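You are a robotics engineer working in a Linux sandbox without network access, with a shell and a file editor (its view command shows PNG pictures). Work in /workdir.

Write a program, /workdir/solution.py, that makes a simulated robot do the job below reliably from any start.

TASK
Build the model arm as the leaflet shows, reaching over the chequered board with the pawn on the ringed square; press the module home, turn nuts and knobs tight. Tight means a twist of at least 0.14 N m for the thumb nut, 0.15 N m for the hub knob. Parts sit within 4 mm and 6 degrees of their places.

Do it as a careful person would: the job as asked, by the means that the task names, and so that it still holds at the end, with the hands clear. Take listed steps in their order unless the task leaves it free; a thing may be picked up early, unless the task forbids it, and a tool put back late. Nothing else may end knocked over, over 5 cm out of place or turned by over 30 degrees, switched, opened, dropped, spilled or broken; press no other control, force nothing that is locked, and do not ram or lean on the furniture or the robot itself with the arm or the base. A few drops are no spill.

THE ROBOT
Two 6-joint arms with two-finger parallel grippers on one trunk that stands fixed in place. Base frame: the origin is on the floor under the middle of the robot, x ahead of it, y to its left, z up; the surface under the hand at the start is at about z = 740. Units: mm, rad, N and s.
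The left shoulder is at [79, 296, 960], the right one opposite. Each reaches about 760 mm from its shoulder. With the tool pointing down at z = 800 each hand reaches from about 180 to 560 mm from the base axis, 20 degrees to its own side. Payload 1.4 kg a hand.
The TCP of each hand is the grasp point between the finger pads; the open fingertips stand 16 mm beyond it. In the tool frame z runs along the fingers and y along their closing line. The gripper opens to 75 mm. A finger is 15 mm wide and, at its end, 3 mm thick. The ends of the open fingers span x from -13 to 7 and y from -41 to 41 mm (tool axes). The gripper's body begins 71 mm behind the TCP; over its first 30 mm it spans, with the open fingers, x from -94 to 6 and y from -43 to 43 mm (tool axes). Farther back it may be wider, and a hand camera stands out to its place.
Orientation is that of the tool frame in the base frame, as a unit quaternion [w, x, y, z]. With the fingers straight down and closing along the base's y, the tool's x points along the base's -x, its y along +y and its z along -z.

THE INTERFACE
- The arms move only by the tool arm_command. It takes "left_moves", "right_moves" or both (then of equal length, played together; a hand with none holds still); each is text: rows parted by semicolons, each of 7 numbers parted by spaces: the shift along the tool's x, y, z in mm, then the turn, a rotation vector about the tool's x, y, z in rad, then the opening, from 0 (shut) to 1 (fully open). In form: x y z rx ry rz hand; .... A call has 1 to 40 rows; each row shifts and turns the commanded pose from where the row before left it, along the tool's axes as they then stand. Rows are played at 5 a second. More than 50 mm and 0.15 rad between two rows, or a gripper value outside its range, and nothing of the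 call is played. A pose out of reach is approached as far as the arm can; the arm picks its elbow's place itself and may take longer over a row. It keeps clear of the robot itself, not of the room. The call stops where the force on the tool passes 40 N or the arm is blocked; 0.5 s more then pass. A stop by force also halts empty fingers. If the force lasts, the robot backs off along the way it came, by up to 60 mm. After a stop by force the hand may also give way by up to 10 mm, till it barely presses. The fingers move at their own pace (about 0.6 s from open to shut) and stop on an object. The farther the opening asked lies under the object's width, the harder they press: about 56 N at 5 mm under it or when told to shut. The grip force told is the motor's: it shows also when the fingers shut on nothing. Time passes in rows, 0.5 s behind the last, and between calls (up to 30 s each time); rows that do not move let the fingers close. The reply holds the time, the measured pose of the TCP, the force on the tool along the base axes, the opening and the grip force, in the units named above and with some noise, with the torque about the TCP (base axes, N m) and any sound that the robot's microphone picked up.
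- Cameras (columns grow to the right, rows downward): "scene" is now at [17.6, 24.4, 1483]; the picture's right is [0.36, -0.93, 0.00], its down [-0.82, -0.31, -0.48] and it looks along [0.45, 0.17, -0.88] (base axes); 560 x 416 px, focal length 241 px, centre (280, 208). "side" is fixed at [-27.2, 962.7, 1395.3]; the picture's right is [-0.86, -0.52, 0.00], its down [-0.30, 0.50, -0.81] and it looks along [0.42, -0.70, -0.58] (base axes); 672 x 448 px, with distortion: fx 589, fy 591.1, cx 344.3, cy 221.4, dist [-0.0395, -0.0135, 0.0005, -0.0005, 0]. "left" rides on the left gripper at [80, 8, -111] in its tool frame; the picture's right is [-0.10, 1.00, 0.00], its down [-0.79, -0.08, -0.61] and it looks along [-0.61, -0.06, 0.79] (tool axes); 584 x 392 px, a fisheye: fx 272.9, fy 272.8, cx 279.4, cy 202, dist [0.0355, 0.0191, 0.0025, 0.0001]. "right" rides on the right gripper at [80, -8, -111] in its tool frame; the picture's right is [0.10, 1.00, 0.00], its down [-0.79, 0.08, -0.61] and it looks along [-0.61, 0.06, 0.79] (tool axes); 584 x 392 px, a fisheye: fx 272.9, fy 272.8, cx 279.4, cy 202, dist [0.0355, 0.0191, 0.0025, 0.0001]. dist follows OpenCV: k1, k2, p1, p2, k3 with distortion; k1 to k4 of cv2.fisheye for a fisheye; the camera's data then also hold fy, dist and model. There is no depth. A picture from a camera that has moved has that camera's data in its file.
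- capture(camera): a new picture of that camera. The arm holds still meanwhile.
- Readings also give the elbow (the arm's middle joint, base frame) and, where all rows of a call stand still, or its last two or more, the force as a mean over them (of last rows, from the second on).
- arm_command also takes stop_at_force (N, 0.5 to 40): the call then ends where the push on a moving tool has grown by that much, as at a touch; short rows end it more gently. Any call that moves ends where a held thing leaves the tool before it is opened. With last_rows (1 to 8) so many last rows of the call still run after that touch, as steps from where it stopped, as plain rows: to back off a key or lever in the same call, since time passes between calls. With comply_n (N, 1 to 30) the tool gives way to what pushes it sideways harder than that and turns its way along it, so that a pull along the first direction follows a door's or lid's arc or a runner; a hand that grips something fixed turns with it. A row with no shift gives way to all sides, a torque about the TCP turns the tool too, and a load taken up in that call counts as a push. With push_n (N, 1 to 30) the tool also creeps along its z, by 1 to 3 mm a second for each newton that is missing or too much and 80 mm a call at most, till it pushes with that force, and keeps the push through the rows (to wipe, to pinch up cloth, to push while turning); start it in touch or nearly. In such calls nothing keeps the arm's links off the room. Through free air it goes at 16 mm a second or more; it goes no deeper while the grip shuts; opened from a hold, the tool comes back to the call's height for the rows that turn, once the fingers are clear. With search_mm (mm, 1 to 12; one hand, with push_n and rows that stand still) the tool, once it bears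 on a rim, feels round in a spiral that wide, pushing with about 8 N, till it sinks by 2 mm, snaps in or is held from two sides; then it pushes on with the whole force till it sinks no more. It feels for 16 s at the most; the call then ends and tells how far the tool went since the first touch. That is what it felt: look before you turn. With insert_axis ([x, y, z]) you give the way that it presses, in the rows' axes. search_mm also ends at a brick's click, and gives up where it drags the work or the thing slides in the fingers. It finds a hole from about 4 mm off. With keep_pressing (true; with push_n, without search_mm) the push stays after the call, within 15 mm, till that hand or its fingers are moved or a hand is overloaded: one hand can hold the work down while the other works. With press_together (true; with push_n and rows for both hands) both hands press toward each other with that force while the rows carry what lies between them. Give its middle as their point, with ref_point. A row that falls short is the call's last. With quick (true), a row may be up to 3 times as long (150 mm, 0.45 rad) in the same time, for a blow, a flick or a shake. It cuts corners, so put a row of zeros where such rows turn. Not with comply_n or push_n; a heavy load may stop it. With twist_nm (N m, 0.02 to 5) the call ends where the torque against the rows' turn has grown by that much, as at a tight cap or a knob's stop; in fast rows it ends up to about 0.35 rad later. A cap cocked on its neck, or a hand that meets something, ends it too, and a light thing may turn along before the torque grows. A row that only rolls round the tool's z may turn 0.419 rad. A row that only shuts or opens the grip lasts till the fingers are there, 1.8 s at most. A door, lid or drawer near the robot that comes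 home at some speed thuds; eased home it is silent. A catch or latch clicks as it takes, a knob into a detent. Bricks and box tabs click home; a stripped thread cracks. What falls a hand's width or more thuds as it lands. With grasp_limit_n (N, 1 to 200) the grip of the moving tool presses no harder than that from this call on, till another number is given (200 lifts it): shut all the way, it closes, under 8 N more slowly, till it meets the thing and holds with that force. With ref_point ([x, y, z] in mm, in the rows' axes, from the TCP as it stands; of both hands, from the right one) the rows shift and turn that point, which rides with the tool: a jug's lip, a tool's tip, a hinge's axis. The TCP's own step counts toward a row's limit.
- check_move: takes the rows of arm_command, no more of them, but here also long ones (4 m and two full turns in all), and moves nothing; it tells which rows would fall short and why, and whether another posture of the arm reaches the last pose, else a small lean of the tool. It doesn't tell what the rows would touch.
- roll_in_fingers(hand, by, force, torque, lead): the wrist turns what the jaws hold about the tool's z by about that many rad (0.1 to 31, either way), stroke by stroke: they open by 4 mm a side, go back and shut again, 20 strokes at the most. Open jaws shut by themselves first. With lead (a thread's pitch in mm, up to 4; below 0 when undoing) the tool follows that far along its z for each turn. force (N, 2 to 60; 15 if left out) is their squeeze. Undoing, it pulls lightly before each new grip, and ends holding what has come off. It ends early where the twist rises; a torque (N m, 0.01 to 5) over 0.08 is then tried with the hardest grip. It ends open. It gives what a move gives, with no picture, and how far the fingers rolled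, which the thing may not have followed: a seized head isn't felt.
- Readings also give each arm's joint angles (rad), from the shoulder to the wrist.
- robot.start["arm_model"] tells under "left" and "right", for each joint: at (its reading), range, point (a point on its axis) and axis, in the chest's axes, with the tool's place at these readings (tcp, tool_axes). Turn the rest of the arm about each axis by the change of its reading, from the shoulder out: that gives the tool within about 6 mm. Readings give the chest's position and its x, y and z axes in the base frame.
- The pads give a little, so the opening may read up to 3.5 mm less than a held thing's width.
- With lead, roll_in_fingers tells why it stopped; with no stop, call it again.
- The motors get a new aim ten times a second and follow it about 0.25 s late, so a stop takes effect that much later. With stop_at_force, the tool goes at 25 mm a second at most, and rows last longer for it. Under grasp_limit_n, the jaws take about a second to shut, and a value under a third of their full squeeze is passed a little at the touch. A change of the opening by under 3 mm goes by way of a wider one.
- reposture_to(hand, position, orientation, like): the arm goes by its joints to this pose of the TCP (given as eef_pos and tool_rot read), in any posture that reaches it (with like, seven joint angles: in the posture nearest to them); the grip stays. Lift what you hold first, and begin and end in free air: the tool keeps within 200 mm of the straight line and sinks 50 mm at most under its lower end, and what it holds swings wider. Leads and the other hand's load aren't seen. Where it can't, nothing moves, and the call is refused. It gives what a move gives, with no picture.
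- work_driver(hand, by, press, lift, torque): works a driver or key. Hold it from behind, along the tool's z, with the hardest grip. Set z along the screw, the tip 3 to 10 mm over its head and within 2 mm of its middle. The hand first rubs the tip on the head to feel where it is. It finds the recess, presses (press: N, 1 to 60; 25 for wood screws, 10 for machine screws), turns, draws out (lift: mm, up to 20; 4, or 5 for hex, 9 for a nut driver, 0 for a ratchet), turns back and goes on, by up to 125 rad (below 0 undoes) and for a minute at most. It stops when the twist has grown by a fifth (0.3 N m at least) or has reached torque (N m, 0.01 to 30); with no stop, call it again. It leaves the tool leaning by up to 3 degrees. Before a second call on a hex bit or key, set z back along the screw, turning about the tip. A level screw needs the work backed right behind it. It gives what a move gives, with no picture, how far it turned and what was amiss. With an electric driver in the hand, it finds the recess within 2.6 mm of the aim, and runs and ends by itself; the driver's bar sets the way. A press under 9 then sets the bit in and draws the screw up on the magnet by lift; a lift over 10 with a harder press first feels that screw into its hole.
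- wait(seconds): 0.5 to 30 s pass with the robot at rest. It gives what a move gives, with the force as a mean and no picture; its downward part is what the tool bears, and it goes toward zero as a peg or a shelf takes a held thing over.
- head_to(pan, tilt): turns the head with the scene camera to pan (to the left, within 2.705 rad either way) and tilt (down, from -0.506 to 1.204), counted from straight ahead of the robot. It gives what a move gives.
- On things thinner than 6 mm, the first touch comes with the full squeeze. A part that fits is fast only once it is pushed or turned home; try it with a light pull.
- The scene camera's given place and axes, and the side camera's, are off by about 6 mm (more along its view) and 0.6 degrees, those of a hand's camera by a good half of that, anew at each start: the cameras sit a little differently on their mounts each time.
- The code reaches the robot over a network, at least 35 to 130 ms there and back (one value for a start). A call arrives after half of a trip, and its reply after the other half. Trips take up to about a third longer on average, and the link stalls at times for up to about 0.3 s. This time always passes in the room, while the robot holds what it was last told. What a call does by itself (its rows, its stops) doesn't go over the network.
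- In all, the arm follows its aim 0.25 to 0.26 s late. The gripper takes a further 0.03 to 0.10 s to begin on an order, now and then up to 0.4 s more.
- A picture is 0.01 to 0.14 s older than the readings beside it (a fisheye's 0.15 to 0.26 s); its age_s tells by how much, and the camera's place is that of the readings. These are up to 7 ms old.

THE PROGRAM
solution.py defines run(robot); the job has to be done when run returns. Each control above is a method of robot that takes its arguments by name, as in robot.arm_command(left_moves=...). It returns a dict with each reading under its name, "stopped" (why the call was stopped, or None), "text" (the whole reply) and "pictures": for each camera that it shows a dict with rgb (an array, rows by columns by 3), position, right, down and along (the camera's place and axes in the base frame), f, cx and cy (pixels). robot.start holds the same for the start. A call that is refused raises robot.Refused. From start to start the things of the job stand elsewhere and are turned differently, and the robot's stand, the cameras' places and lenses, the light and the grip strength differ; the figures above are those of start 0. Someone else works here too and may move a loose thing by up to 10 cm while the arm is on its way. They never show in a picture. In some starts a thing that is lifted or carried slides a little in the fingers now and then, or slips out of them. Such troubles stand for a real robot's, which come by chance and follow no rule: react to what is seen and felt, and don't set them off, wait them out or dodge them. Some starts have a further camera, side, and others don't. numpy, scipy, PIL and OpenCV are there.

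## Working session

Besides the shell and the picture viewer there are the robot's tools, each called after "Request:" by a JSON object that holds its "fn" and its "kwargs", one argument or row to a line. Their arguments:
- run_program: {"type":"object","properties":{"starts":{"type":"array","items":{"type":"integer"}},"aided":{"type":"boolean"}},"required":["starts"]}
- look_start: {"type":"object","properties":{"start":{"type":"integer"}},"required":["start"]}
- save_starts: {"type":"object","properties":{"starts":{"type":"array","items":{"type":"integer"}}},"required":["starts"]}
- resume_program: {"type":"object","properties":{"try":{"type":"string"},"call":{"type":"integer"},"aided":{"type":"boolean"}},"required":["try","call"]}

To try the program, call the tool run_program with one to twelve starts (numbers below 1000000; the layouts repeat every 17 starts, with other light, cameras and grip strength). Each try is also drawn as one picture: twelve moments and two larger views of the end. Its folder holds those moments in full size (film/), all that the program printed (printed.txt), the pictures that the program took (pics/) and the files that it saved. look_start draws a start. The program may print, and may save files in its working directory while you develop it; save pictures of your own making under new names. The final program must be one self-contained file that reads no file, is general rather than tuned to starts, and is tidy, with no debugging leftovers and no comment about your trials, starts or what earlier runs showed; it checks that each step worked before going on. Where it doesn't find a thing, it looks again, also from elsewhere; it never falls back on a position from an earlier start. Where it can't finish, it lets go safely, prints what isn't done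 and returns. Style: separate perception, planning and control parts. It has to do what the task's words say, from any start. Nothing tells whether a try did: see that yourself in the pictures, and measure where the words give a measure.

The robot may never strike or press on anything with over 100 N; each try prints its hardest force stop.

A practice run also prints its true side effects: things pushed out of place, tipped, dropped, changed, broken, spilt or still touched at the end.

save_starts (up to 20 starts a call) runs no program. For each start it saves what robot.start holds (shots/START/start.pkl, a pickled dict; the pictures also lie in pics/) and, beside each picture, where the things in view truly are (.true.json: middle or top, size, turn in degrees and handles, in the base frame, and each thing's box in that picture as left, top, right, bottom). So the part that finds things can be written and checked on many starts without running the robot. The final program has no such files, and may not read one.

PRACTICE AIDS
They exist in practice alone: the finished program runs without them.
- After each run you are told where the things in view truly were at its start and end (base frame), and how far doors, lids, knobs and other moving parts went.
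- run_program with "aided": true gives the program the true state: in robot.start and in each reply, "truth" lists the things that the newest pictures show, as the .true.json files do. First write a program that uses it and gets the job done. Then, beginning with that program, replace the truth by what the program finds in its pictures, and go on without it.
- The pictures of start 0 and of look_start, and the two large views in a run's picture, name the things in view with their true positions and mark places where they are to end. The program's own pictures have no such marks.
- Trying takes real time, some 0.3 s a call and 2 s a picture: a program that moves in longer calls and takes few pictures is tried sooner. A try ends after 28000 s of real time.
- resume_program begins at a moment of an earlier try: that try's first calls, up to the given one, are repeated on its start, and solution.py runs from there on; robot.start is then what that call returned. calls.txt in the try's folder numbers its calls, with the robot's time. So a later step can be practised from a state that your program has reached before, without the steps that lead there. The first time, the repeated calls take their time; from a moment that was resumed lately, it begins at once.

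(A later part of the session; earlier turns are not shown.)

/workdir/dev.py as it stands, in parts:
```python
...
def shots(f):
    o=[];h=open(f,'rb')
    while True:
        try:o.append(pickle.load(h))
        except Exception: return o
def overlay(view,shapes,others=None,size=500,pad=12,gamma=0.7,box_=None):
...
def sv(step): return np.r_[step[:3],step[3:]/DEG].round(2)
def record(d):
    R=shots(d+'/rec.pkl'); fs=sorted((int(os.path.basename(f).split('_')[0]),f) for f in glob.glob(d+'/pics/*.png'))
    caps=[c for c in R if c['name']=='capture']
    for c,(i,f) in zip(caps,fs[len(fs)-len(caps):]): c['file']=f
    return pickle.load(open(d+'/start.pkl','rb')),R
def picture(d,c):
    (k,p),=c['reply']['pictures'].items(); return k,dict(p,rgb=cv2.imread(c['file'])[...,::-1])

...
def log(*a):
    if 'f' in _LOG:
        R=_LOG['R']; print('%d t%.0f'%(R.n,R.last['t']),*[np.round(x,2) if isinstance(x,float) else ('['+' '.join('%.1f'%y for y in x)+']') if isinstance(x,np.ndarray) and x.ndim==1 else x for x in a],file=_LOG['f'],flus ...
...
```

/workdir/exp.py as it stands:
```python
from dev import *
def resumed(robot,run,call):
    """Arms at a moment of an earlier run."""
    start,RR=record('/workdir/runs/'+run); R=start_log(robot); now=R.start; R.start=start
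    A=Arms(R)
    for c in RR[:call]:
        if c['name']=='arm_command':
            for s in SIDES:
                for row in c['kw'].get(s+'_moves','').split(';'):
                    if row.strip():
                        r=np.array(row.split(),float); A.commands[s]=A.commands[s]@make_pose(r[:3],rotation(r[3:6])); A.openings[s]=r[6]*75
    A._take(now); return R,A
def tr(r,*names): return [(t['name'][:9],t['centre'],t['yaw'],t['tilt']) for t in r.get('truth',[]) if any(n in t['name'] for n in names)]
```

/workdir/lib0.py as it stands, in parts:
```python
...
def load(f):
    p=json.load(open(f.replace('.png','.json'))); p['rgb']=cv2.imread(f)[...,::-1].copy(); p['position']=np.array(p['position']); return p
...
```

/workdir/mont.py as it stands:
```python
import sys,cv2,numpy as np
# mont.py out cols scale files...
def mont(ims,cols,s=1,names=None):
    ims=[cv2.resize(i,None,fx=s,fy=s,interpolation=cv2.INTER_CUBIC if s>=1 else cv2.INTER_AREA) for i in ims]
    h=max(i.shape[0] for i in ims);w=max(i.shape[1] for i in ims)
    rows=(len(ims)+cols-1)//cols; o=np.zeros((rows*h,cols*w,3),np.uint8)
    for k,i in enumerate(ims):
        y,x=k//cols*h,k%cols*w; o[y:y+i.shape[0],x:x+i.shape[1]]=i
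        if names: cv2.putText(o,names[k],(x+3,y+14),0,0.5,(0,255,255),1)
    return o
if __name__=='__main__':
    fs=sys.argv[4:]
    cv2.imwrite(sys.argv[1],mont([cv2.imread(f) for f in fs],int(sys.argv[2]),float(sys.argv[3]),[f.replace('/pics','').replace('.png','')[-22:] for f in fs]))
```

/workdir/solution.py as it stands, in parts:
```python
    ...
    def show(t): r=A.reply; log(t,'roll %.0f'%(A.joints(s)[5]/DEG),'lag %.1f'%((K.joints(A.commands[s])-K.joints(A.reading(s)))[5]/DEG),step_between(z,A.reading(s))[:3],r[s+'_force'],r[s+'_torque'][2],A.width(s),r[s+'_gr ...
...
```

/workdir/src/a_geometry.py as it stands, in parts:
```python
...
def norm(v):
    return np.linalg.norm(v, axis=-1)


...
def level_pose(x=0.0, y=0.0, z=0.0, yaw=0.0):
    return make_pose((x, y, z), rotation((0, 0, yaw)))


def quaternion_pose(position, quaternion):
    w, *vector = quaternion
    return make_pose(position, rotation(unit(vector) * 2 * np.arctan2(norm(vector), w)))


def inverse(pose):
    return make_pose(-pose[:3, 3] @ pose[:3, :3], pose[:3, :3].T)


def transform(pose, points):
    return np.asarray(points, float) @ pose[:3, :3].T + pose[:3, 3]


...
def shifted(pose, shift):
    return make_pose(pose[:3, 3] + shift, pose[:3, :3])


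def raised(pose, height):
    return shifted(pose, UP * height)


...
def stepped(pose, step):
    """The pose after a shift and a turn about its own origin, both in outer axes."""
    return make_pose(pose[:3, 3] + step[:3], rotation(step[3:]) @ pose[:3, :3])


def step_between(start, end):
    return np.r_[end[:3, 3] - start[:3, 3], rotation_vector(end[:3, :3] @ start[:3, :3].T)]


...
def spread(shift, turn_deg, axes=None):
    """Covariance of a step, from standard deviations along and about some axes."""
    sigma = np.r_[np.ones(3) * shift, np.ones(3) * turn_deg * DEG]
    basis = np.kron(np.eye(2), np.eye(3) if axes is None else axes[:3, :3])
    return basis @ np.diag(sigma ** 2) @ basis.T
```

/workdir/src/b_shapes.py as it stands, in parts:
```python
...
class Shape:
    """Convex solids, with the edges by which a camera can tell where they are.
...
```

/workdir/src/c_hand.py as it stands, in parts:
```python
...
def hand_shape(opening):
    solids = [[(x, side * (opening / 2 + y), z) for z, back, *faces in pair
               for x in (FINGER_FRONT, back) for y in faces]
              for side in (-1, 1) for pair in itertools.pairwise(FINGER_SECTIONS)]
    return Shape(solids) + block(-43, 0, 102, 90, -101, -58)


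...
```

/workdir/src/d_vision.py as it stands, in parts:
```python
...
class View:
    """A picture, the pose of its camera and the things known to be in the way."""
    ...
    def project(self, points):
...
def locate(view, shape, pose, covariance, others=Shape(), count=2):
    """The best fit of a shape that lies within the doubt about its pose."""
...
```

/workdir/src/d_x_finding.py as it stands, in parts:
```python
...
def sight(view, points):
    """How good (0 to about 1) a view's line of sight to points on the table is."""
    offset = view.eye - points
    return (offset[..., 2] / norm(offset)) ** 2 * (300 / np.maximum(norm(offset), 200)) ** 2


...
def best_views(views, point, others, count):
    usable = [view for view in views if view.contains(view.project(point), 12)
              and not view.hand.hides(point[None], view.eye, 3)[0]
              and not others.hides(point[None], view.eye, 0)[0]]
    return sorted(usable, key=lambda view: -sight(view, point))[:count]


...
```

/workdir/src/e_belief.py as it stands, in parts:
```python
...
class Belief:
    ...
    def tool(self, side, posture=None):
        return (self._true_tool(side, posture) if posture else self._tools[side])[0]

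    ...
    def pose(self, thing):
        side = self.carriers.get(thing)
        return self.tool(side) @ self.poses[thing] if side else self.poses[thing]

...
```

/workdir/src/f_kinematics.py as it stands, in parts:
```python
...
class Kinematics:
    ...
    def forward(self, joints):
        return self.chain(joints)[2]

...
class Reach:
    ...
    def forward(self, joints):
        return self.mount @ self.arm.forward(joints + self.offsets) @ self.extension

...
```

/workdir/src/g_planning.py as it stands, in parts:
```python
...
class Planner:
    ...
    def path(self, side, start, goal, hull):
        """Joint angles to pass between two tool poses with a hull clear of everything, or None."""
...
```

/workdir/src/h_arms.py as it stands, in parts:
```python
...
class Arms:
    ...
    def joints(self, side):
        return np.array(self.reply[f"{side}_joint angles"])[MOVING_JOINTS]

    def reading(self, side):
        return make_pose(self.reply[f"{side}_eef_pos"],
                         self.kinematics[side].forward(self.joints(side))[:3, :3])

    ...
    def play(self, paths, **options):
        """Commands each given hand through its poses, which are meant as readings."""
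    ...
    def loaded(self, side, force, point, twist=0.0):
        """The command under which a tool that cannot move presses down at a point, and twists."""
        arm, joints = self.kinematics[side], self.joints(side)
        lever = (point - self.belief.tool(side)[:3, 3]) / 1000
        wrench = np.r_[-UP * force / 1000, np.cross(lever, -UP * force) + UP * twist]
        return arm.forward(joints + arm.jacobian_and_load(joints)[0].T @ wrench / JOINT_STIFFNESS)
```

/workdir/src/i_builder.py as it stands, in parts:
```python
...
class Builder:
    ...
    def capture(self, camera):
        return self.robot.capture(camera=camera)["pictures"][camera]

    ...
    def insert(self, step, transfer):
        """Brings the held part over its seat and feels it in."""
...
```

```bash
cd /workdir; cut -c1-130 runs/010_start6/log.txt | sed 's/\[437.0, 130.0, 777.0\] -90.0 0//'; python - <<'EOF'
import cv2,glob
from mont import mont
fs=sorted(glob.glob('runs/010_start6/pics/*left.png'))[-13:]
cv2.imwrite('v/show.png',mont([cv2.imread(f)[110:260,190:350] for f in fs[:12]],4,2))
EOF
```

```text
1 t229 start roll -36 lag 0.1 [0.0 0.0 0.0] [-4.9, 1.4, 0.4] 0.02 20.4 60.2 
4 t234 open roll 19 lag 0.0 [1.1 -0.2 2.7] [-8.9, 1.8, -0.3] -0.02 33.4 0.0 
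6 t235 shut roll 19 lag 0.3 [-0.1 3.1 0.6] [-2.0, -0.5, -0.4] -0.01 20.2 10.5 
7 t237 turn roll -35 lag -0.5 [2.8 -1.1 0.0] [5.4, -2.1, 0.3] 0.03 20.2 10.1 
8 t240 turn roll -93 lag -0.4 [1.4 -4.1 0.7] [3.9, -1.7, -0.3] 0.08 20.2 9.7 
11 t245 open roll 19 lag 0.5 [1.0 0.0 0.8] [10.6, -1.7, -1.4] -0.07 33.1 0.1 
13 t246 shut roll 19 lag 0.2 [0.2 2.2 -0.2] [3.4, -0.8, -0.2] -0.01 21.5 8.2 
14 t249 turn roll -35 lag -0.6 [2.3 -0.7 -0.2] [7.4, -2.1, -0.3] 0.04 21.4 7.4 
15 t251 turn roll -93 lag -0.3 [1.6 -4.2 0.3] [2.5, -1.0, 0.1] 0.07 21.5 8.3 
18 t256 open roll 19 lag 0.2 [0.0 -0.2 -0.7] [2.2, -0.3, -0.1] -0.02 33.5 0.1 
20 t258 shut roll 19 lag 0.1 [-0.9 2.1 0.4] [-5.6, 1.0, 0.4] -0.02 21.1 13.5 
21 t260 turn roll -35 lag -0.4 [0.7 -1.4 -0.3] [-6.3, 1.1, 0.0] 0.08 21.0 13.1 
22 t262 turn roll -94 lag 0.1 [1.8 -3.4 1.2] [5.4, -1.8, 0.1] 0.06 20.9 13.2 
25 t268 open roll 19 lag 0.0 [1.4 0.2 2.8] [-10.0, 0.8, -0.1] 0.01 32.9 0.0 
27 t269 shut roll 19 lag 0.2 [3.0 2.6 4.6] [3.3, 0.0, 0.6] -0.01 19.8 11.7 
28 t271 turn roll -35 lag -0.6 [4.5 -2.5 3.7] [-0.2, -1.0, 1.0] 0.09 19.8 10.5 
29 t273 turn roll -93 lag -0.4 [1.5 -6.3 4.8] [2.7, -3.4, 1.8] 0.04 19.8 11.3 
32 t279 open roll 19 lag 0.4 [1.5 0.6 1.2] [8.9, -1.4, 0.4] 0.01 32.8 0.1 
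34 t280 shut roll 19 lag 0.4 [-0.3 2.3 0.6] [-2.9, 1.3, -0.1] -0.02 21.4 8.5 
35 t282 turn roll -36 lag -0.4 [2.9 0.5 0.6] [7.8, -2.8, 1.9] 0.12 21.4 9.1 
36 t285 turn roll -94 lag -0.1 [2.1 -4.3 0.9] [5.7, -2.7, 0.4] 0.08 21.4 8.8 
39 t290 open roll 19 lag 0.2 [0.6 1.0 -0.2] [2.8, -0.4, -0.2] -0.06 33.4 0.1 
41 t292 shut roll 19 lag 0.1 [-0.3 1.9 0.0] [2.4, 0.2, -0.6] -0.01 21.1 13.8 
42 t294 turn roll -35 lag -0.6 [2.0 -1.1 -0.3] [8.2, -2.5, 1.3] 0.1 20.9 13.0 
43 t296 turn roll -93 lag -0.6 [2.2 -3.0 0.4] [2.2, -1.9, -0.1] 0.05 20.6 12.0 
46 t301 open roll 19 lag 0.3 [-0.5 0.4 -0.9] [4.1, -0.9, -0.5] -0.01 32.8 0.0 
48 t303 shut roll 19 lag 0.2 [0.3 1.8 2.9] [-1.9, 0.3, 0.8] 0.03 20.2 14.5 
49 t305 turn roll -35 lag -0.6 [2.2 -0.9 1.9] [-1.7, -0.5, -0.4] 0.08 19.9 12.9 
50 t307 turn roll -93 lag -0.5 [1.7 -6.0 3.5] [8.3, -2.0, 0.0] 0.06 19.9 13.5 
53 t313 open roll 19 lag 0.0 [-1.0 -0.2 0.3] [4.5, 0.0, -0.4] 0.0 32.9 0.0 
55 t314 shut roll 19 lag 0.1 [-1.6 1.7 1.3] [-2.8, -0.3, 0.3] 0.02 21.1 14.8 
56 t316 turn roll -35 lag -0.7 [1.1 -1.4 1.2] [9.5, -2.9, 0.1] 0.1 21.0 14.2 
57 t319 turn roll -93 lag -0.2 [2.5 -3.0 2.3] [7.1, -2.5, 0.9] 0.09 21.0 14.1 
60 t324 open roll 19 lag 0.2 [-1.3 0.7 -0.2] [2.8, -0.5, -0.4] 0.01 33.0 0.0 
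62 t326 shut roll 19 lag 0.2 [0.2 2.3 2.4] [3.1, 0.1, 1.4] 0.0 21.0 14.0 
63 t328 turn roll -36 lag -0.4 [2.2 -1.3 1.7] [4.8, -1.2, 0.8] 0.06 20.9 13.0 
64 t330 turn roll -93 lag -0.2 [2.4 -3.3 2.8] [5.1, -2.4, 0.2] 0.02 20.5 10.8 
67 t335 open roll 19 lag 0.4 [-1.1 0.2 -1.0] [-0.3, -0.4, -0.2] -0.03 33.5 0.1 
69 t337 shut roll 19 lag 0.1 [-0.9 1.4 2.2] [-1.7, 0.4, 0.8] 0.0 20.5 11.9 
70 t339 turn roll -35 lag -0.6 [1.2 -1.0 1.4] [1.2, -0.6, 0.1] 0.11 20.4 11.3 
71 t342 turn roll -93 lag -0.2 [1.4 -3.1 2.0] [-4.3, 0.7, 0.3] 0.05 20.4 11.3 
74 t347 open roll 19 lag 0.3 [-0.1 0.4 1.6] [-8.6, 0.9, -0.7] -0.01 33.4 0.2 
76 t349 shut roll 19 lag 0.3 [2.4 2.4 5.4] [-3.6, 0.0, 0.2] 0.01 21.1 17.0 
77 t351 turn roll -36 lag -0.3 [5.0 -2.1 5.6] [8.7, -3.3, 1.6] 0.04 21.1 16.7 
78 t353 turn roll -93 lag -0.4 [2.0 -6.4 5.9] [0.3, -2.7, 1.2] 0.09 21.1 15.7 
81 t358 open roll 19 lag 0.3 [0.3 -0.1 0.3] [-0.1, 1.0, -0.7] 0.0 33.1 0.1 
83 t360 shut roll 19 lag 0.1 [2.7 2.1 3.1] [9.9, -0.7, -0.1] -0.07 20.4 16.7 [438.0, 129.0, 777.0] -90.0 0
84 t362 turn roll -35 lag -0.5 [4.6 -3.0 2.4] [8.6, -2.7, 0.7] 0.11 19.7 17.2 [438.0, 129.0, 777.0] -90.0 0
85 t364 turn roll -93 lag -0.4 [2.5 -6.0 3.1] [7.9, -4.0, -0.3] 0.07 19.7 16.8 [438.0, 129.0, 777.0] -90.0 0
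```

View /workdir/v/show.png

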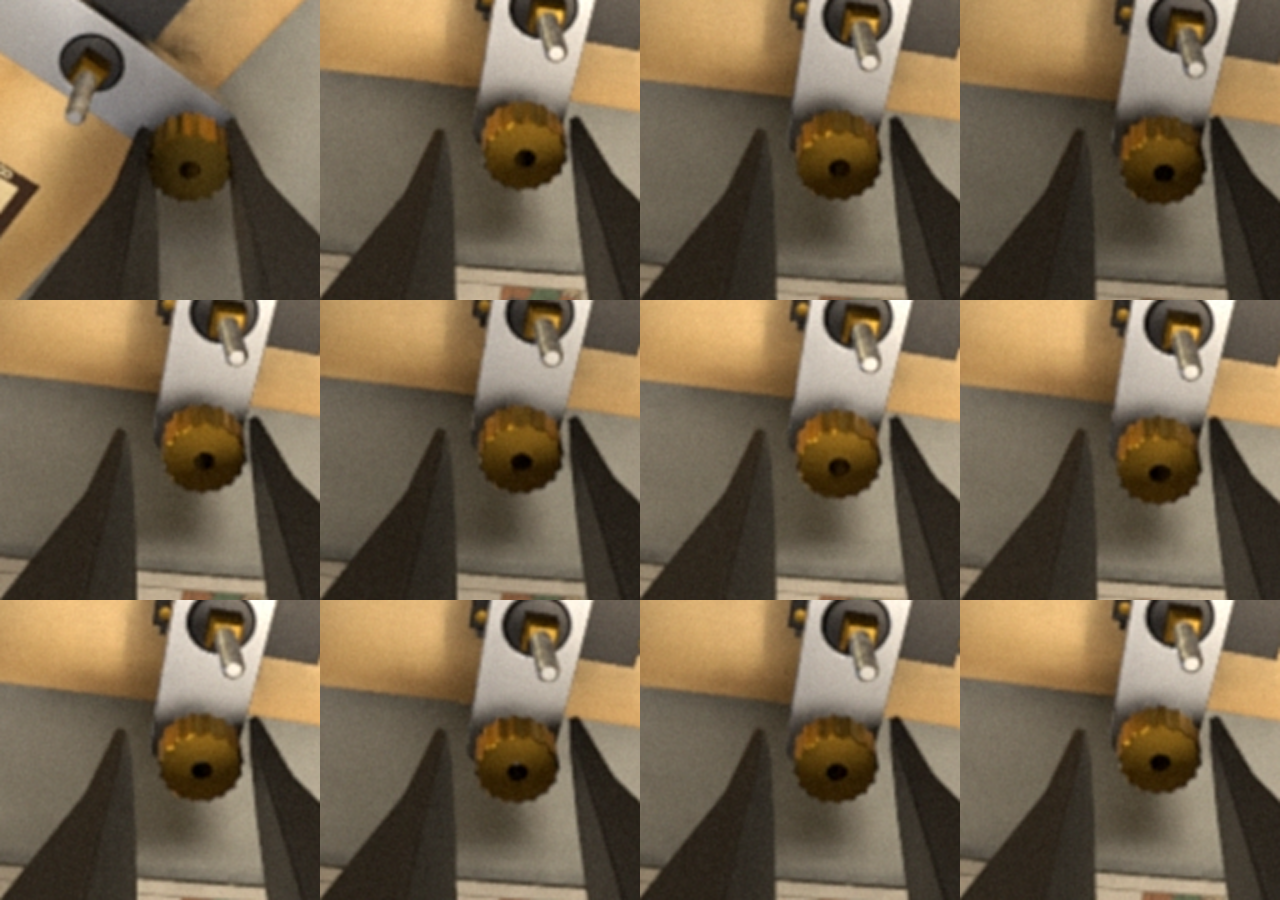

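```bash
cd /workdir; cat > t34.py <<'EOF'
from dev import *
d0='runs/007_start6'; F=shots(d0+'/fits.pkl'); s0,R0=record(d0)
f=[f for f in F if f[0]==130 and f[1]==BOARD][0]; k,p=picture(d0,[c for c in R0 if c['n']==130][0]); corr=inverse(View(p).pose)@f[2]; B=f[3]
d='runs/'+sys.argv[1]; start,R=record(d); ims=[]
asm=BASEBOARD.shape+CLAMP_BAR.shape.at(level_pose(-90.1,47.1,53))+SERVO_SHAPE.at(level_pose(-100.1,47.1,18))
for c in R:
    if c['name']=='capture':
        k,p=picture(d,c); v=View(p); v.pose=v.pose@corr
        T=v.pose@inverse(View(s0['pictures']['left']).pose)@quaternion_pose(s0['left_eef_pos'],s0['left_tool_rot']); v.hand=hand_shape(33).at(T)
        seat=level_pose(-90.1,80.1,64)
        b=locate(v,asm,B,spread(5,1.5),THUMB_NUT.shape.at(B@seat),count=5)
        n=locate(v,THUMB_NUT.shape,b.pose@seat,spread([.3,.3,3],1),count=4)
        print(c['n'],round(b.support,2),b.samples,round(n.support,2),(inverse(b.pose)@n.pose)[:3,3])
        ims.append(overlay(v,[THUMB_NUT.shape.at(n.pose),asm.at(b.pose)],size=400,box_=(285,180,80)))
cv2.imwrite('v/show.png',mont([ims[1],ims[len(ims)//2],ims[-1]],3))
EOF
python t34.py 010_start6
```

```text
1 0.77 1451 0.59 [-90.06  80.21  68.54]
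5 0.74 754 0.72 [-90.19  80.18  68.08]
12 0.77 752 0.62 [-90.31  80.1   68.12]
19 0.76 763 0.66 [-90.13  80.09  67.88]
26 0.76 756 0.65 [-90.04  80.12  67.43]
33 0.76 758 0.64 [-90.23  80.11  67.33]
40 0.74 753 0.58 [-90.19  80.06  67.02]
47 0.74 765 0.6 [-90.21  80.11  66.76]
54 0.68 770 0.61 [-90.39  80.09  65.66]
61 0.76 768 0.6 [-90.14  80.12  66.17]
68 0.76 765 0.6 [-90.12  80.15  66.1 ]
75 0.75 771 0.67 [-90.18  80.19  65.77]
82 0.76 757 0.6 [-90.14  80.19  65.36]
```

View /workdir/v/show.png

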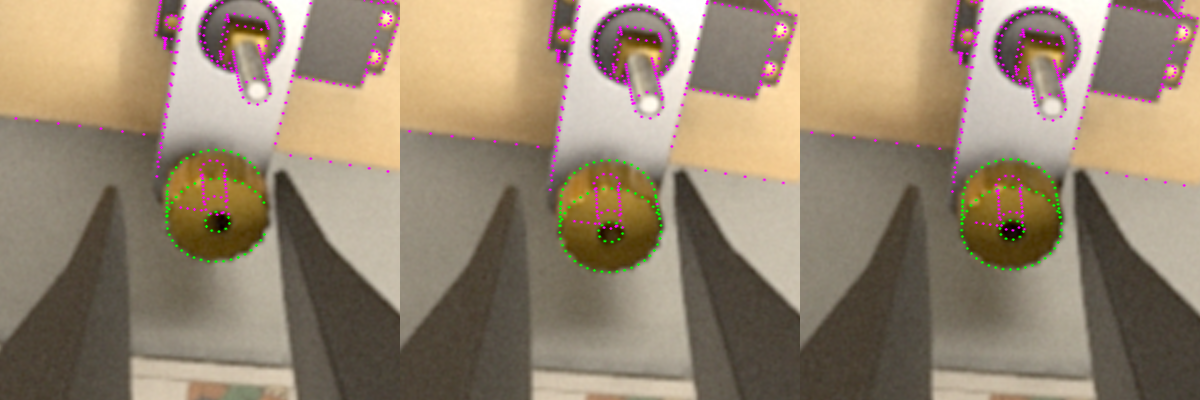

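```bash
cd /workdir; cat >> t34.py <<'EOF'
k,p=picture(d,R[0]); v=View(p); v.pose=v.pose@corr
T=v.pose@inverse(View(s0['pictures']['left']).pose)@quaternion_pose(s0['left_eef_pos'],s0['left_tool_rot']); v.hand=hand_shape(20.4).at(T)
b=locate(v,asm,B,spread(5,1.5),THUMB_NUT.shape.at(B@seat),count=5); print('board step',sv(step_between(B@seat,b.pose@seat)))
g=[f for f in F if f[0]==130 and f[1]!=BOARD][0]; N=v.pose@inverse(g[2])@g[3]; print('nut by in-hand pose',(inverse(b.pose)@N)[:3,3],(inverse(B)@N)[:3,3])
k,p0=picture(d0,[c for c in R0 if c['n']==130][0]); v0=View(p0,g[2])
k,p1=picture(d0,[c for c in R0 if c['n']==94][0]); h=[f for f in F if f[0]==94 and f[1]!=BOARD][0]; v1=View(p1,h[2])
cv2.imwrite('v/show.png',mont([overlay(v,[THUMB_NUT.shape.at(N)],size=400,pad=25),overlay(v0,[THUMB_NUT.shape.at(g[3]),BASEBOARD.shape.at(B)],size=400,box_=(*v0.project(g[3][:3,3]),50)),overlay(v1,[THUMB_NUT.shape.at(h[3])],size=400,pad=20)],3))
EOF
python t34.py 010_start6 | tail -2
```

```text
board step [-0.03 -0.04 -0.28  0.19  0.11 -0.02]
nut by in-hand pose [-89.53  80.89  67.38] [-89.48  80.87  67.09]
```

View /workdir/v/show.png

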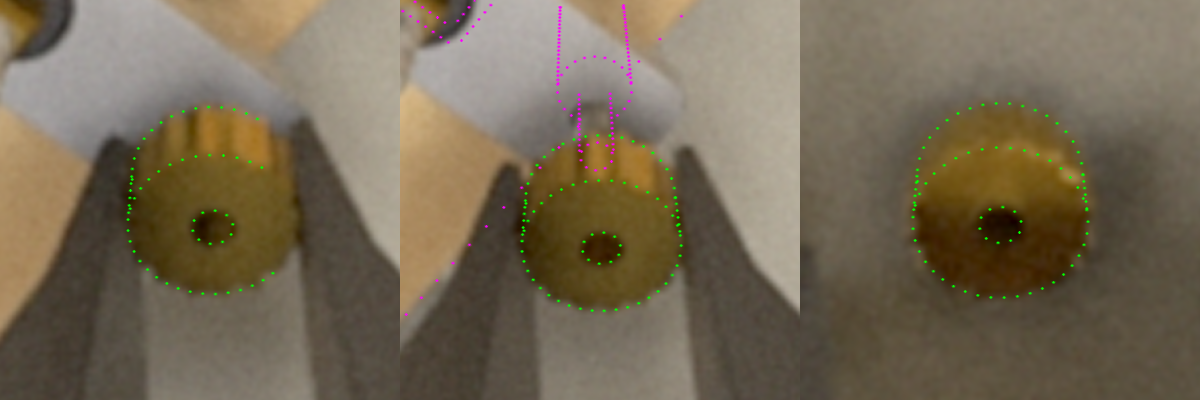

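```bash
cd /workdir; cat > t35.py <<'EOF'
from dev import *
D={}; ims=[]
for n in (0,1,2,3,4,5,6,7,8,10):
    out,B=pickle.load(open('v/survey%d.pkl'%n,'rb')); V=[]; F=pickle.load(open('v/found%d.pkl'%n,'rb'))[2]
    for p,C,T in out: v=View(p,raised(C,2)); v.hand=hand_shape(75).at(raised(T,2)); V.append(v)
    for name,P in F:
        k=globals()[name]; A=[];b=[]; m=transform(P,k.shape.middle)
        for v in best_views(V,m,Shape(),6):
            if sight(v,m)<0.2: continue
            f=locate(v,k.shape,P,spread([3,3,.05],[.1,.1,2]),count=4)
            if f.support>0.6:
                A.append((v.eye-m)[:2]/(m-v.eye)[2]); b.append(transform(f.pose,k.shape.middle)[:2])
                if name in('THUMB_NUT','HUB_KNOB') and norm(A[-1])>1.0: ims.append((name,norm(v.eye-m),overlay(v,[Shape()],size=200,box_=(*v.project(m),22))))
        if len(A)>2: A=np.array(A); b=np.array(b); D.setdefault(name,[]).append(((A-A.mean(0)).ravel(),(b-b.mean(0)).ravel()))
for k,l in D.items():
    a=np.concatenate([x[0] for x in l]); b=np.concatenate([x[1] for x in l]); z=a@b/(a@a); print(k,len(l),'dz %.2f +- %.2f'%(z,np.std(b-a*z)/norm(a)))
cv2.imwrite('v/show.png',mont([x[2] for nm in('THUMB_NUT','HUB_KNOB') for x in sorted([y for y in ims if y[0]==nm],key=lambda y:y[1])[:6]],6))
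EOF
python t35.py
```

```text
PUSH_ROD 9 dz 0.83 +- 0.21
CLAMP_BAR 8 dz 0.22 +- 0.20
HORN 17 dz 0.28 +- 0.12
COUNTERWEIGHT 18 dz -0.05 +- 0.13
BATTERY 9 dz 0.71 +- 0.15
FOREARM 8 dz 1.00 +- 0.21
HUB_KNOB 18 dz 1.55 +- 0.12
THUMB_NUT 15 dz 3.73 +- 0.18
LOADED_STAND 10 dz 2.46 +- 0.17
PAWN 10 dz 0.69 +- 0.19
FINGER_SERVO 9 dz 1.19 +- 0.21
ELBOW_SERVO 8 dz 1.25 +- 0.19
SHOULDER_SERVO 7 dz 1.21 +- 0.23
MODULE 8 dz 0.10 +- 0.15
DRIVER_BOARD 4 dz -1.02 +- 0.38
UPPER_ARM 5 dz 1.19 +- 0.40
```

View /workdir/v/show.png

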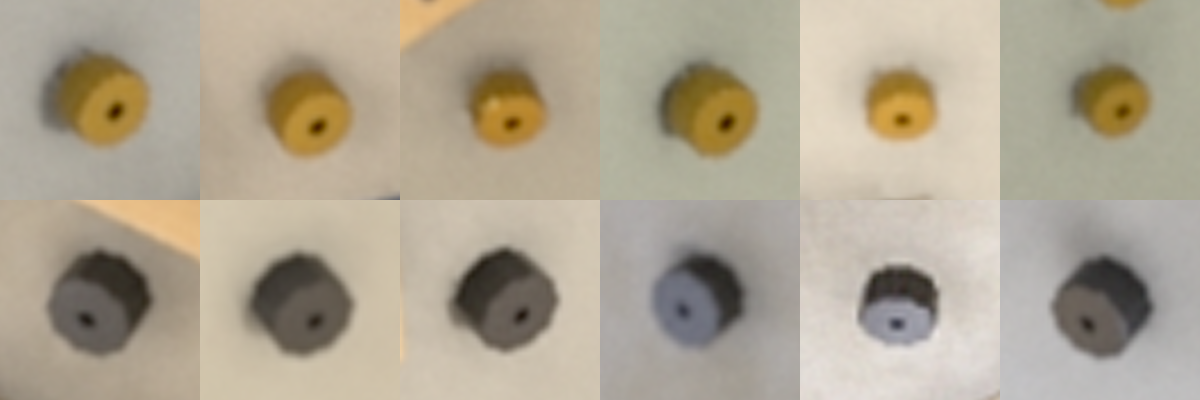

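```bash
cd /workdir; cat > solution.py <<'EOF'
import sys; sys.path.insert(0,'/workdir')
from exp import *
def run(robot):
    R,A=resumed(robot,'007_start12',72); s='left'; K=A.kinematics[s]
    A.play({s:[raised(A.commands[s],10),raised(A.commands[s],20),raised(A.commands[s],25)]}); A.play({s:[A.commands[s]]})
    z=A.reading(s); q0=A.joints(s); c0=K.joints(A.commands[s]); d=np.zeros(6)
    def go(dd,rows=1):
        nonlocal d
        A.play({s:[K.forward(c0+(d+dd*(i+1)/rows)/1000) for i in range(rows)]}); d=d+dd
        log(d,(A.joints(s)-q0)*1000,step_between(z,A.reading(s))[:3],np.array(A.reply[s+'_force']))
    for m,step in (((0,0,0,1,1,1),3),((0,1,0,0,0,0),4),((1,0,1,0,0,0),4)):
        for sg,n in ((1,7),(0,2),(-1,12),(1,5)):
            for i in range(n): go(np.array(m)*sg*step)
    for i in range(4):
        go(np.array([0,-25,0,0,0,0.]),2); go(np.array([0,25,0,0,0,0.]),2)
EOF
```

```text
(no output)
```

Request:
{"fn": "resume_program", "kwargs": {
  "try": "007_start12",
  "call": 72
}}

```text
start 12: the program ran to its end; ended at 186 s after 88 calls; force stops 0; side effects: arm strap is still touched; picture: runs/011_start12/film.png
truly, at the start (base frame, mm): chequered baseboard middle [487.0, 80.0, 777.0], turned -90.0 degrees; model pawn middle [301.0, 171.0, 752.0], turned 48.0 degrees; driver board middle [341.0, 432.0, 748.0], turned -112.0 degrees; battery pack middle [337.0, 253.0, 749.0], turned -91.0 degrees; shoulder servo middle [607.0, 371.0, 776.0], turned -16.0 degrees; clamp bar middle [462.0, 333.0, 743.0], turned -136.0 degrees; servo horn middle [577.0, 277.0, 748.0], turned -63.0 degrees; upper arm middle [503.0, 472.0, 763.0], turned 4.0 degrees; counterweight middle [341.0, -34.0, 747.0], turned 75.0 degrees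; counterweight middle [524.0, -323.0, 747.0], turned 62.0 degrees; elbow servo middle [475.0, -165.0, 776.0], turned 41.0 degrees; servo horn middle [451.0, -275.0, 748.0], turned -46.0 degrees; forearm middle [328.0, -296.0, 749.0], turned -55.0 degrees; finger servo middle [304.0, 120.0, 758.0], turned -35.0 degrees; model gripper middle [564.0, -177.0, 799.0], turned -68.0 degrees; push rod middle [663.0, 170.0, 743.0], turned 106.0 degrees
truly, at the end (base frame, mm): chequered baseboard middle [487.0, 80.0, 777.0], turned -90.0 degrees; model pawn middle [301.0, 171.0, 752.0], turned 48.0 degrees; driver board middle [341.0, 432.0, 748.0], turned -112.0 degrees; battery pack middle [337.0, 253.0, 749.0], turned -91.0 degrees; shoulder servo middle [534.0, 180.0, 796.0], turned -90.0 degrees; clamp bar middle [535.0, 171.0, 843.0], turned -90.0 degrees; servo horn middle [577.0, 277.0, 748.0], turned -63.0 degrees; upper arm middle [503.0, 472.0, 763.0], turned 4.0 degrees; counterweight middle [341.0, -34.0, 747.0], turned 75.0 degrees; counterweight middle [524.0, -323.0, 747.0], turned 62.0 degrees; elbow servo middle [475.0, -165.0, 776.0], turned 41.0 degrees; servo horn middle [451.0, -275.0, 748.0], turned -46.0 degrees; forearm middle [328.0, -296.0, 749.0], turned -55.0 degrees; finger servo middle [304.0, 120.0, 758.0], turned -35.0 degrees; model gripper middle [564.0, -177.0, 799.0], turned -68.0 degrees; push rod middle [663.0, 170.0, 743.0], turned 106.0 degrees
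```

```bash
cd /workdir; cut -d' ' -f3- runs/011_start12/log.txt | sed 's/\.0\b//g'
```

```text
[0 0 0 3 3 3] [0 -3 3 0 1 2] [-0.3 0.4 0.7] [2 -1.1 0]
[0 0 0 6 6 6] [-1 -5 8 -2 1 7] [-0.8 0.8 0.7] [8.3 -2.4 0]
[0 0 0 9 9 9] [0 -7 10 0 7 7] [-2.1 0.8 0.3] [-1.1 0.6 0]
[0 0 0 12 12 12] [0 -7 10 4 7 12] [-2.5 0.6 0.5] [-0.4 -0.4 -1.2]
[0 0 0 15 15 15] [0 -9 14 2 7 12] [-2.5 1.3 0.7] [3.1 -0.4 -0.7]
[0 0 0 18 18 18] [0 -14 22 4 8 16] [-4.6 1.6 1] [0.2 0 -1.3]
[0 0 0 21 21 21] [2 -14 19 9 15 19] [-5.2 2.1 1.6] [-0.4 0.5 -1.3]
[0 0 0 21 21 21] [2 -14 19 9 15 19] [-5.2 2.1 1.6] [-0.7 0.2 -1.4]
[0 0 0 21 21 21] [2 -14 19 9 15 19] [-5.2 2.1 1.7] [-1 1.1 -0.4]
[0 0 0 18 18 18] [0 -12 10 16 14 17] [-4.3 2.2 3.3] [-1.3 0.9 -1.3]
[0 0 0 15 15 15] [0 -14 19 7 12 19] [-4.4 2.1 2.4] [-4.1 0.6 -1.2]
[0 0 0 12 12 12] [0 -14 10 12 12 19] [-3.2 1.8 4.3] [-0.7 0.1 -1.2]
[0 0 0 9 9 9] [0 -15 12 7 8 12] [-2.8 1.9 4.3] [-0.2 -0.7 -0.2]
[0 0 0 6 6 6] [0 -15 8 7 8 9] [-1.9 1 4.9] [1.1 0.2 -0.1]
[0 0 0 3 3 3] [2 -12 3 9 8 9] [-1.2 0.2 5.4] [-6.1 2.4 -0.7]
[0 0 0 0 0 0] [2 -14 5 0 8 5] [0.2 0.1 5.7] [1.3 -0.2 -0.6]
[0 0 0 -3 -3 -3] [0 -12 3 2 -5 2] [-0.2 -1.4 5.3] [-6.3 2.2 -0.8]
[0 0 0 -6 -6 -6] [2 -14 1 -2 -5 -2] [1 -2.7 6.3] [5 -1 -1.7]
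[0 0 0 -9 -9 -9] [0 -12 -4 0 -5 -2] [2.1 -2 6.7] [-2.9 0.1 -0.6]
[0 0 0 -12 -12 -12] [-1 -14 8 -14 -9 -7] [2.5 -1 4.2] [-7.7 1.8 -2.1]
[0 0 0 -15 -15 -15] [0 -17 15 -24 -11 -9] [3.1 -2.9 4.5] [5.9 -1.9 0.5]
[0 0 0 -12 -12 -12] [0 -17 24 -28 -11 -9] [1.8 -2.4 2.7] [3.7 0.2 0.6]
[0 0 0 -9 -9 -9] [2 -15 15 -19 -9 -5] [1.6 -3.1 3.8] [-0.4 0.2 -0.2]
[0 0 0 -6 -6 -6] [2 -14 -2 -5 -11 -7] [2.2 -3.2 6.8] [4.3 -1.5 -0.2]
[0 0 0 -3 -3 -3] [0 -14 10 -7 -11 -2] [0.4 -2.1 4.3] [0.9 -0.5 -0.1]
[0 0 0 0 0 0] [-1 -17 17 -10 -11 -3] [-0.4 -0.9 3.7] [9.6 -2.1 -0.1]
[0 4 0 0 0 0] [0 -17 22 -12 -9 0] [-1.3 -1.5 2.3] [2 -2.2 -0.7]
[0 8 0 0 0 0] [0 -9 1 4 -7 2] [-0.8 -1.2 3.7] [1 -0.2 -0.1]
[0 12 0 0 0 0] [0 -9 5 -2 -7 0] [-0.4 -1.3 2.9] [-0.1 -0.7 1.4]
[0 16 0 0 0 0] [0 -10 17 -8 -7 0] [-1.7 -0.9 0.3] [0.3 0.1 0.3]
[0 20 0 0 0 0] [2 -9 19 -8 -5 2] [-2.3 -1 -1] [0.3 0.1 -0.5]
[0 24 0 0 0 0] [0 7 0 4 -7 0] [-1.7 -0.9 -3.2] [-2.3 0.9 -1.2]
[0 28 0 0 0 0] [4 7 8 -3 -4 2] [-3 -1.9 -5.7] [-7.7 2.7 -0.1]
[0 28 0 0 0 0] [2 9 5 -2 -4 2] [-2.4 -1.2 -4.9] [2.7 -0.3 -0.6]
[0 28 0 0 0 0] [2 9 5 -2 -4 2] [-2.2 -0.8 -5.1] [-0.7 0.4 -0.3]
[0 24 0 0 0 0] [0 7 7 -2 -4 2] [-2.1 -0.4 -4.8] [0.8 -0.2 -0.3]
[0 20 0 0 0 0] [2 11 -6 7 -4 2] [-1.7 -0.8 -3.4] [-1.5 0.5 -0.1]
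[0 16 0 0 0 0] [2 11 -2 4 -2 2] [-1.7 -1.5 -4.1] [-2.7 1 -0.3]
[0 12 0 0 0 0] [2 11 -6 7 -2 2] [-1.7 -1 -3] [-3.2 1.5 -1]
[0 8 0 0 0 0] [2 -5 19 -10 -4 2] [-2.6 -1 -2.6] [-7.3 2.6 -0.9]
[0 4 0 0 0 0] [-1 -5 3 -2 -4 2] [0 -0.4 1.3] [-0.5 0.4 -2.3]
[0 0 0 0 0 0] [4 -9 0 0 0 3] [0.4 -2.1 3.9] [8.8 -2.7 -0.5]
[0 -4 0 0 0 0] [2 -3 -13 9 -2 2] [1 -1.3 4.9] [-2.5 0.9 -0.9]
[0 -8 0 0 0 0] [-1 -5 -11 9 -5 2] [1.3 -1 5.2] [0.2 0.5 -0.7]
[0 -12 0 0 0 0] [2 -9 -9 7 0 2] [1.5 -1.6 6.4] [1.7 0.4 -1.5]
[0 -16 0 0 0 0] [0 -22 7 -2 -2 2] [1 -1.3 9] [0.8 -0.9 -0.5]
[0 -20 0 0 0 0] [0 -21 1 4 -2 2] [1.1 -1.3 9.9] [0 -0.2 -0.2]
[0 -16 0 0 0 0] [0 -22 1 2 -2 2] [1.4 -1.3 9.8] [0 -0.1 0]
[0 -12 0 0 0 0] [0 -24 12 -7 -2 2] [0.6 -1.2 8] [1.8 -1.4 0.7]
[0 -8 0 0 0 0] [-1 -22 7 0 -2 2] [0.5 -0.2 8.5] [1.1 -1.1 -1.1]
[0 -4 0 0 0 0] [0 -22 10 -5 -2 2] [0.8 -1 8.1] [0.7 -0.2 -0.2]
[0 0 0 0 0 0] [-1 -21 17 -8 0 3] [0.3 0.3 5.7] [-8.2 2.7 -0.8]
[4 0 4 0 0 0] [2 -14 10 -3 0 2] [-0.7 -1.1 3.7] [7.8 -1.4 -0.8]
[8 0 8 0 0 0] [6 -12 10 -3 -2 2] [-1.7 -2.9 2.9] [-2.1 0.9 -0.1]
[12 0 12 0 0 0] [9 -14 26 -10 -2 2] [-4 -3.8 0] [2.2 0 -0.3]
[16 0 16 0 0 0] [13 -12 19 -2 -2 2] [-5 -5.8 0.3] [-3 0.8 -0.2]
[20 0 20 0 0 0] [16 -12 22 -3 -2 0] [-5.7 -6.8 -0.2] [-1.4 1.5 0.2]
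[24 0 24 0 0 0] [16 -12 29 -8 -4 -2] [-6.6 -7.1 -1.5] [-2.1 0.8 -1.3]
[28 0 28 0 0 0] [18 -15 36 -14 -2 0] [-6.6 -7.4 -2.1] [-0.8 1.4 -1]
[28 0 28 0 0 0] [18 -14 36 -14 -2 0] [-6.6 -7.3 -2.2] [1.6 0.9 0.1]
[28 0 28 0 0 0] [18 -14 36 -14 -2 0] [-6.6 -7.4 -2.2] [1.9 0.2 0]
[24 0 24 0 0 0] [18 -12 31 -10 -2 -2] [-6.4 -7.2 -1.7] [-1.8 1.1 -0.7]
[20 0 20 0 0 0] [16 -14 31 -10 0 0] [-6.4 -7 -1.3] [0.9 0.2 -1]
[16 0 16 0 0 0] [14 -12 14 0 0 0] [-3.7 -5.9 2.7] [6.7 -1.9 0.5]
[12 0 12 0 0 0] [14 -12 14 2 0 0] [-4.3 -5.6 2.2] [1 -0.1 1.1]
[8 0 8 0 0 0] [11 -17 24 -8 -4 2] [-4.2 -5 2.2] [2.8 -1.2 0.6]
[4 0 4 0 0 0] [7 -17 22 -7 -4 0] [-3.4 -3 2.2] [-0.2 -1.2 -2]
[0 0 0 0 0 0] [0 -17 21 -7 -4 2] [-2.3 -0.1 2.7] [1.3 0.2 -0.8]
[-4 0 -4 0 0 0] [-1 -21 19 -14 -2 2] [0.4 0.6 4.6] [4.1 -1.7 -0.8]
[-8 0 -8 0 0 0] [-8 -17 1 -3 -5 0] [3.1 2.5 8.1] [7 -2.6 0.4]
[-12 0 -12 0 0 0] [-10 -12 -13 4 -4 -2] [4.8 3.6 9.2] [-8 1.5 -0.1]
[-16 0 -16 0 0 0] [-12 -14 -6 -5 -2 2] [5.8 4.1 8.1] [-2.8 0.7 -0.7]
[-20 0 -20 0 0 0] [-15 -12 -20 4 -2 2] [7.5 5.5 10.8] [-1.2 -0.1 -0.2]
[-16 0 -16 0 0 0] [-13 -15 -11 -2 0 2] [6.2 5.2 9.9] [1.9 -0.2 0.8]
[-12 0 -12 0 0 0] [-12 -15 -7 -2 -4 0] [4.9 3.7 9] [2.7 -1.1 -0.2]
[-8 0 -8 0 0 0] [-10 -15 0 -3 -2 2] [3.6 3.8 7.7] [1.1 -0.2 0]
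[-4 0 -4 0 0 0] [-6 -15 3 -3 -2 0] [2.5 2.6 7] [2.4 -0.4 -0.2]
[0 0 0 0 0 0] [-3 -15 1 -2 -2 -2] [2 0.6 6.8] [0.6 0 -0.4]
[0 -25 0 0 0 0] [-3 -29 7 -2 -2 2] [1.8 0.2 12] [-0.5 0.2 -0.8]
[0 0 0 0 0 0] [-1 -22 8 -2 -2 2] [0.8 0.3 8.4] [-5.7 1.3 -1.9]
[0 -25 0 0 0 0] [-1 -29 10 -3 -2 2] [1.2 0.5 11.5] [-7.4 3.3 -1.6]
[0 0 0 0 0 0] [-1 -17 -4 2 -2 0] [2.2 -0.4 8.7] [8.3 -2.8 1]
[0 -25 0 0 0 0] [-3 -19 -11 11 -2 -2] [2.8 0 11.9] [5.3 -1.4 0]
[0 0 0 0 0 0] [-3 -19 3 -2 -4 0] [1.9 0.3 7.9] [2 -0.1 -0.4]
[0 -25 0 0 0 0] [-1 -26 1 4 -2 0] [2.1 -0.4 12.6] [4 -1.4 0.1]
[0 0 0 0 0 0] [-3 -22 3 2 -4 2] [1.5 0.3 9.7] [1.9 -0.2 1.3]
```

```bash
cd /workdir; cat > solution.py <<'EOF'
import sys; sys.path.insert(0,'/workdir')
from exp import *
def run(robot):
    R,A=resumed(robot,'007_start12',72); s='left'; K=A.kinematics[s]; z=A.reading(s)
    R.capture(camera=s)
    tip=lambda T:transform(T,(0,0,16))
    off=lambda:tip(A.reading(s))-tip(z)
    def show(*t): log(*t,off(),step_between(z,A.reading(s))[3:]/DEG,np.array(A.reply[s+'_force']),*[x[1] for x in tr(A.reply,'clamp')])
    # find the command's offset in free air
    d=[]
    for h in (14,10,14,10,14,10):
        A.play({s:[raised(z,h)]}); d.append(step_between(A.reading(s),A.commands[s]))
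    d=np.mean(d,0); log('bias',sv(d)); A.commands[s]=stepped(A.commands[s],-d)
    sag=step_between(K.forward(A.joints(s)),A.loaded(s,1,tip(A.belief.tool(s)))); log('sag',sv(sag))
    cmd=lambda x,y,F,h=0:stepped(shifted(z,(x,y,h)),sag*F)
    for F in (3,):
        A.play({s:[cmd(0,0,0,5)]*2}); A.play({s:[cmd(0,0,F/2),cmd(0,0,F)]}); show('landed',F)
        for r in (2,3,4,5,6):
            for a in np.arange(8)*np.pi/4:
                A.play({s:[cmd(r*np.cos(a),r*np.sin(a),F)]}); show(np.array([r*np.cos(a),r*np.sin(a)]))
                if off()[2]<-3: break
            if off()[2]<-3: break
        x,y,_=off()
        for i in range(3): A.play({s:[cmd(x,y,0,-8-i)]}); show('in')
EOF
```

```text
(no output)
```

Request:
{"fn": "resume_program", "kwargs": {
  "try": "007_start12",
  "call": 72,
  "aided": true
}}

```text
start 12: the program ran to its end; ended at 126 s after 13 calls; force stops 0; side effects: arm strap is still touched; picture: runs/012_start12/film.png
truly, at the start (base frame, mm): chequered baseboard middle [487.0, 80.0, 777.0], turned -90.0 degrees; model pawn middle [301.0, 171.0, 752.0], turned 48.0 degrees; driver board middle [341.0, 432.0, 748.0], turned -112.0 degrees; battery pack middle [337.0, 253.0, 749.0], turned -91.0 degrees; shoulder servo middle [607.0, 371.0, 776.0], turned -16.0 degrees; clamp bar middle [462.0, 333.0, 743.0], turned -136.0 degrees; servo horn middle [577.0, 277.0, 748.0], turned -63.0 degrees; upper arm middle [503.0, 472.0, 763.0], turned 4.0 degrees; counterweight middle [341.0, -34.0, 747.0], turned 75.0 degrees; counterweight middle [524.0, -323.0, 747.0], turned 62.0 degrees; elbow servo middle [475.0, -165.0, 776.0], turned 41.0 degrees; servo horn middle [451.0, -275.0, 748.0], turned -46.0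 degrees; forearm middle [328.0, -296.0, 749.0], turned -55.0 degrees; finger servo middle [304.0, 120.0, 758.0], turned -35.0 degrees; model gripper middle [564.0, -177.0, 799.0], turned -68.0 degrees; push rod middle [663.0, 170.0, 743.0], turned 106.0 degrees
truly, at the end (base frame, mm): chequered baseboard middle [487.0, 80.0, 777.0], turned -90.0 degrees; model pawn middle [301.0, 171.0, 752.0], turned 48.0 degrees; driver board middle [341.0, 432.0, 748.0], turned -112.0 degrees; battery pack middle [337.0, 253.0, 749.0], turned -91.0 degrees; shoulder servo middle [534.0, 180.0, 796.0], turned -90.0 degrees; clamp bar middle [533.0, 170.0, 809.0], turned -90.0 degrees; servo horn middle [577.0, 277.0, 748.0], turned -63.0 degrees; upper arm middle [503.0, 472.0, 763.0], turned 4.0 degrees; counterweight middle [341.0, -34.0, 747.0], turned 75.0 degrees; counterweight middle [524.0, -323.0, 747.0], turned 62.0 degrees; elbow servo middle [475.0, -165.0, 776.0], turned 41.0 degrees; servo horn middle [451.0, -275.0, 748.0], turned -46.0 degrees; forearm middle [328.0, -296.0, 749.0], turned -55.0 degrees; finger servo middle [304.0, 120.0, 758.0], turned -35.0 degrees; model gripper middle [564.0, -177.0, 799.0], turned -68.0 degrees; push rod middle [663.0, 170.0, 743.0], turned 106.0 degrees
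```

```bash
cd /workdir; cut -d' ' -f3- runs/012_start12/log.txt | sed 's/\.0\b//g'
```

```text
bias [1.9 -0.3 3.9 -0.2 -0.7 0]
sag [-1.8 0.3 -3.6 0.1 0.6 0]
landed 3 [-3.1 0.4 -3.1] [0 0.2 -0.1] [1.1 -0.6 0.6] [533, 170, 815]
[2 0] [-2.6 0.7 -5.6] [0.1 0.4 0] [-2.8 1.1 -0.6] [533, 170, 813]
in [-2.7 0.2 -8.9] [-0.1 -0.3 -0.1] [1.9 -0.8 -1.7] [533, 170, 809]
in [-2.8 0.1 -9.3] [-0.1 -0.2 -0.1] [1.7 0.1 0.5] [533, 170, 809]
in [-2.8 0.2 -9.2] [-0.1 -0.2 -0.1] [1.9 -0.2 -0.9] [533, 170, 809]
```

```bash
cd /workdir; cat > solution.py <<'EOF'
import sys; sys.path.insert(0,'/workdir')
from exp import *
def run(robot):
    R,A=resumed(robot,'007_start12',72); s='left'; K=A.kinematics[s]; z=shifted(A.reading(s),(-2,0.7,0))
    tip=lambda T:transform(T,(0,0,16))
    off=lambda:tip(A.reading(s))-tip(z)
    sag=step_between(K.forward(A.joints(s)),A.loaded(s,1,tip(A.belief.tool(s))))
    cmd=lambda x,y,F,h=0:stepped(shifted(z,(x,y,h)),sag*(F-1.1))
    f=lambda v:'(%.1f %.1f %.1f)'%tuple(v)
    for F in (1,2.5):
      for e in ((2,0),(0,2),(-2,0),(0,-2),(2.5,2.5),(-2.5,2.5),(-2.5,-2.5),(2.5,-2.5)):
        x,y,_=off()
        for k in range(4):
            A.play({s:[cmd(x,y,0,4+3*k),cmd(x,y,0,9+3*k)]})
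            if off()[2]>2: break
        x,y=e; A.play({s:[cmd(x,y,0,6)]*2}); out=[]
        A.play({s:[cmd(x,y,0,h) for h in (3,0,-2,-4)]}); out.append(f(off()))
        a=0
        for r in (1.5,2.5,3.5,4.5,5.5,6.5,7.5,8.5):
            if off()[2]<-2.5: break
            P=[]
            for i in range(7): a+=0.8; q=r+i/7-.5; P.append(cmd(x+q*np.cos(a),y+q*np.sin(a),F,-4))
            A.play({s:P}); out.append(f(off()))
        log(F,e,*out,A.reply[s+'_force'][2])
EOF
```

```text
(no output)
```

Request:
{"fn": "resume_program", "kwargs": {
  "try": "007_start12",
  "call": 72
}}

```text
start 12: the program ran to its end; ended at 297 s after 113 calls; force stops 0; side effects: arm strap is still touched; picture: runs/013_start12/film.png
truly, at the start (base frame, mm): chequered baseboard middle [487.0, 80.0, 777.0], turned -90.0 degrees; model pawn middle [301.0, 171.0, 752.0], turned 48.0 degrees; driver board middle [341.0, 432.0, 748.0], turned -112.0 degrees; battery pack middle [337.0, 253.0, 749.0], turned -91.0 degrees; shoulder servo middle [607.0, 371.0, 776.0], turned -16.0 degrees; clamp bar middle [462.0, 333.0, 743.0], turned -136.0 degrees; servo horn middle [577.0, 277.0, 748.0], turned -63.0 degrees; upper arm middle [503.0, 472.0, 763.0], turned 4.0 degrees; counterweight middle [341.0, -34.0, 747.0], turned 75.0 degrees; counterweight middle [524.0, -323.0, 747.0], turned 62.0 degrees; elbow servo middle [475.0, -165.0, 776.0], turned 41.0 degrees; servo horn middle [451.0, -275.0, 748.0], turned -46.0 degrees; forearm middle [328.0, -296.0, 749.0], turned -55.0 degrees; finger servo middle [304.0, 120.0, 758.0], turned -35.0 degrees; model gripper middle [564.0, -177.0, 799.0], turned -68.0 degrees; push rod middle [663.0, 170.0,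 743.0], turned 106.0 degrees
truly, at the end (base frame, mm): chequered baseboard middle [487.0, 80.0, 777.0], turned -90.0 degrees; model pawn middle [301.0, 171.0, 752.0], turned 48.0 degrees; driver board middle [341.0, 432.0, 748.0], turned -112.0 degrees; battery pack middle [337.0, 253.0, 749.0], turned -91.0 degrees; shoulder servo middle [534.0, 180.0, 796.0], turned -90.0 degrees; clamp bar middle [535.0, 171.0, 807.0], turned -90.0 degrees; servo horn middle [577.0, 277.0, 748.0], turned -63.0 degrees; upper arm middle [503.0, 472.0, 763.0], turned 4.0 degrees; counterweight middle [341.0, -34.0, 747.0], turned 75.0 degrees; counterweight middle [524.0, -323.0, 747.0], turned 62.0 degrees; elbow servo middle [475.0, -165.0, 776.0], turned 41.0 degrees; servo horn middle [451.0, -275.0, 748.0], turned -46.0 degrees; forearm middle [328.0, -296.0, 749.0], turned -55.0 degrees; finger servo middle [304.0, 120.0, 758.0], turned -35.0 degrees; model gripper middle [564.0, -177.0, 799.0], turned -68.0 degrees; push rod middle [663.0, 170.0, 743.0], turned 106.0 degrees
```

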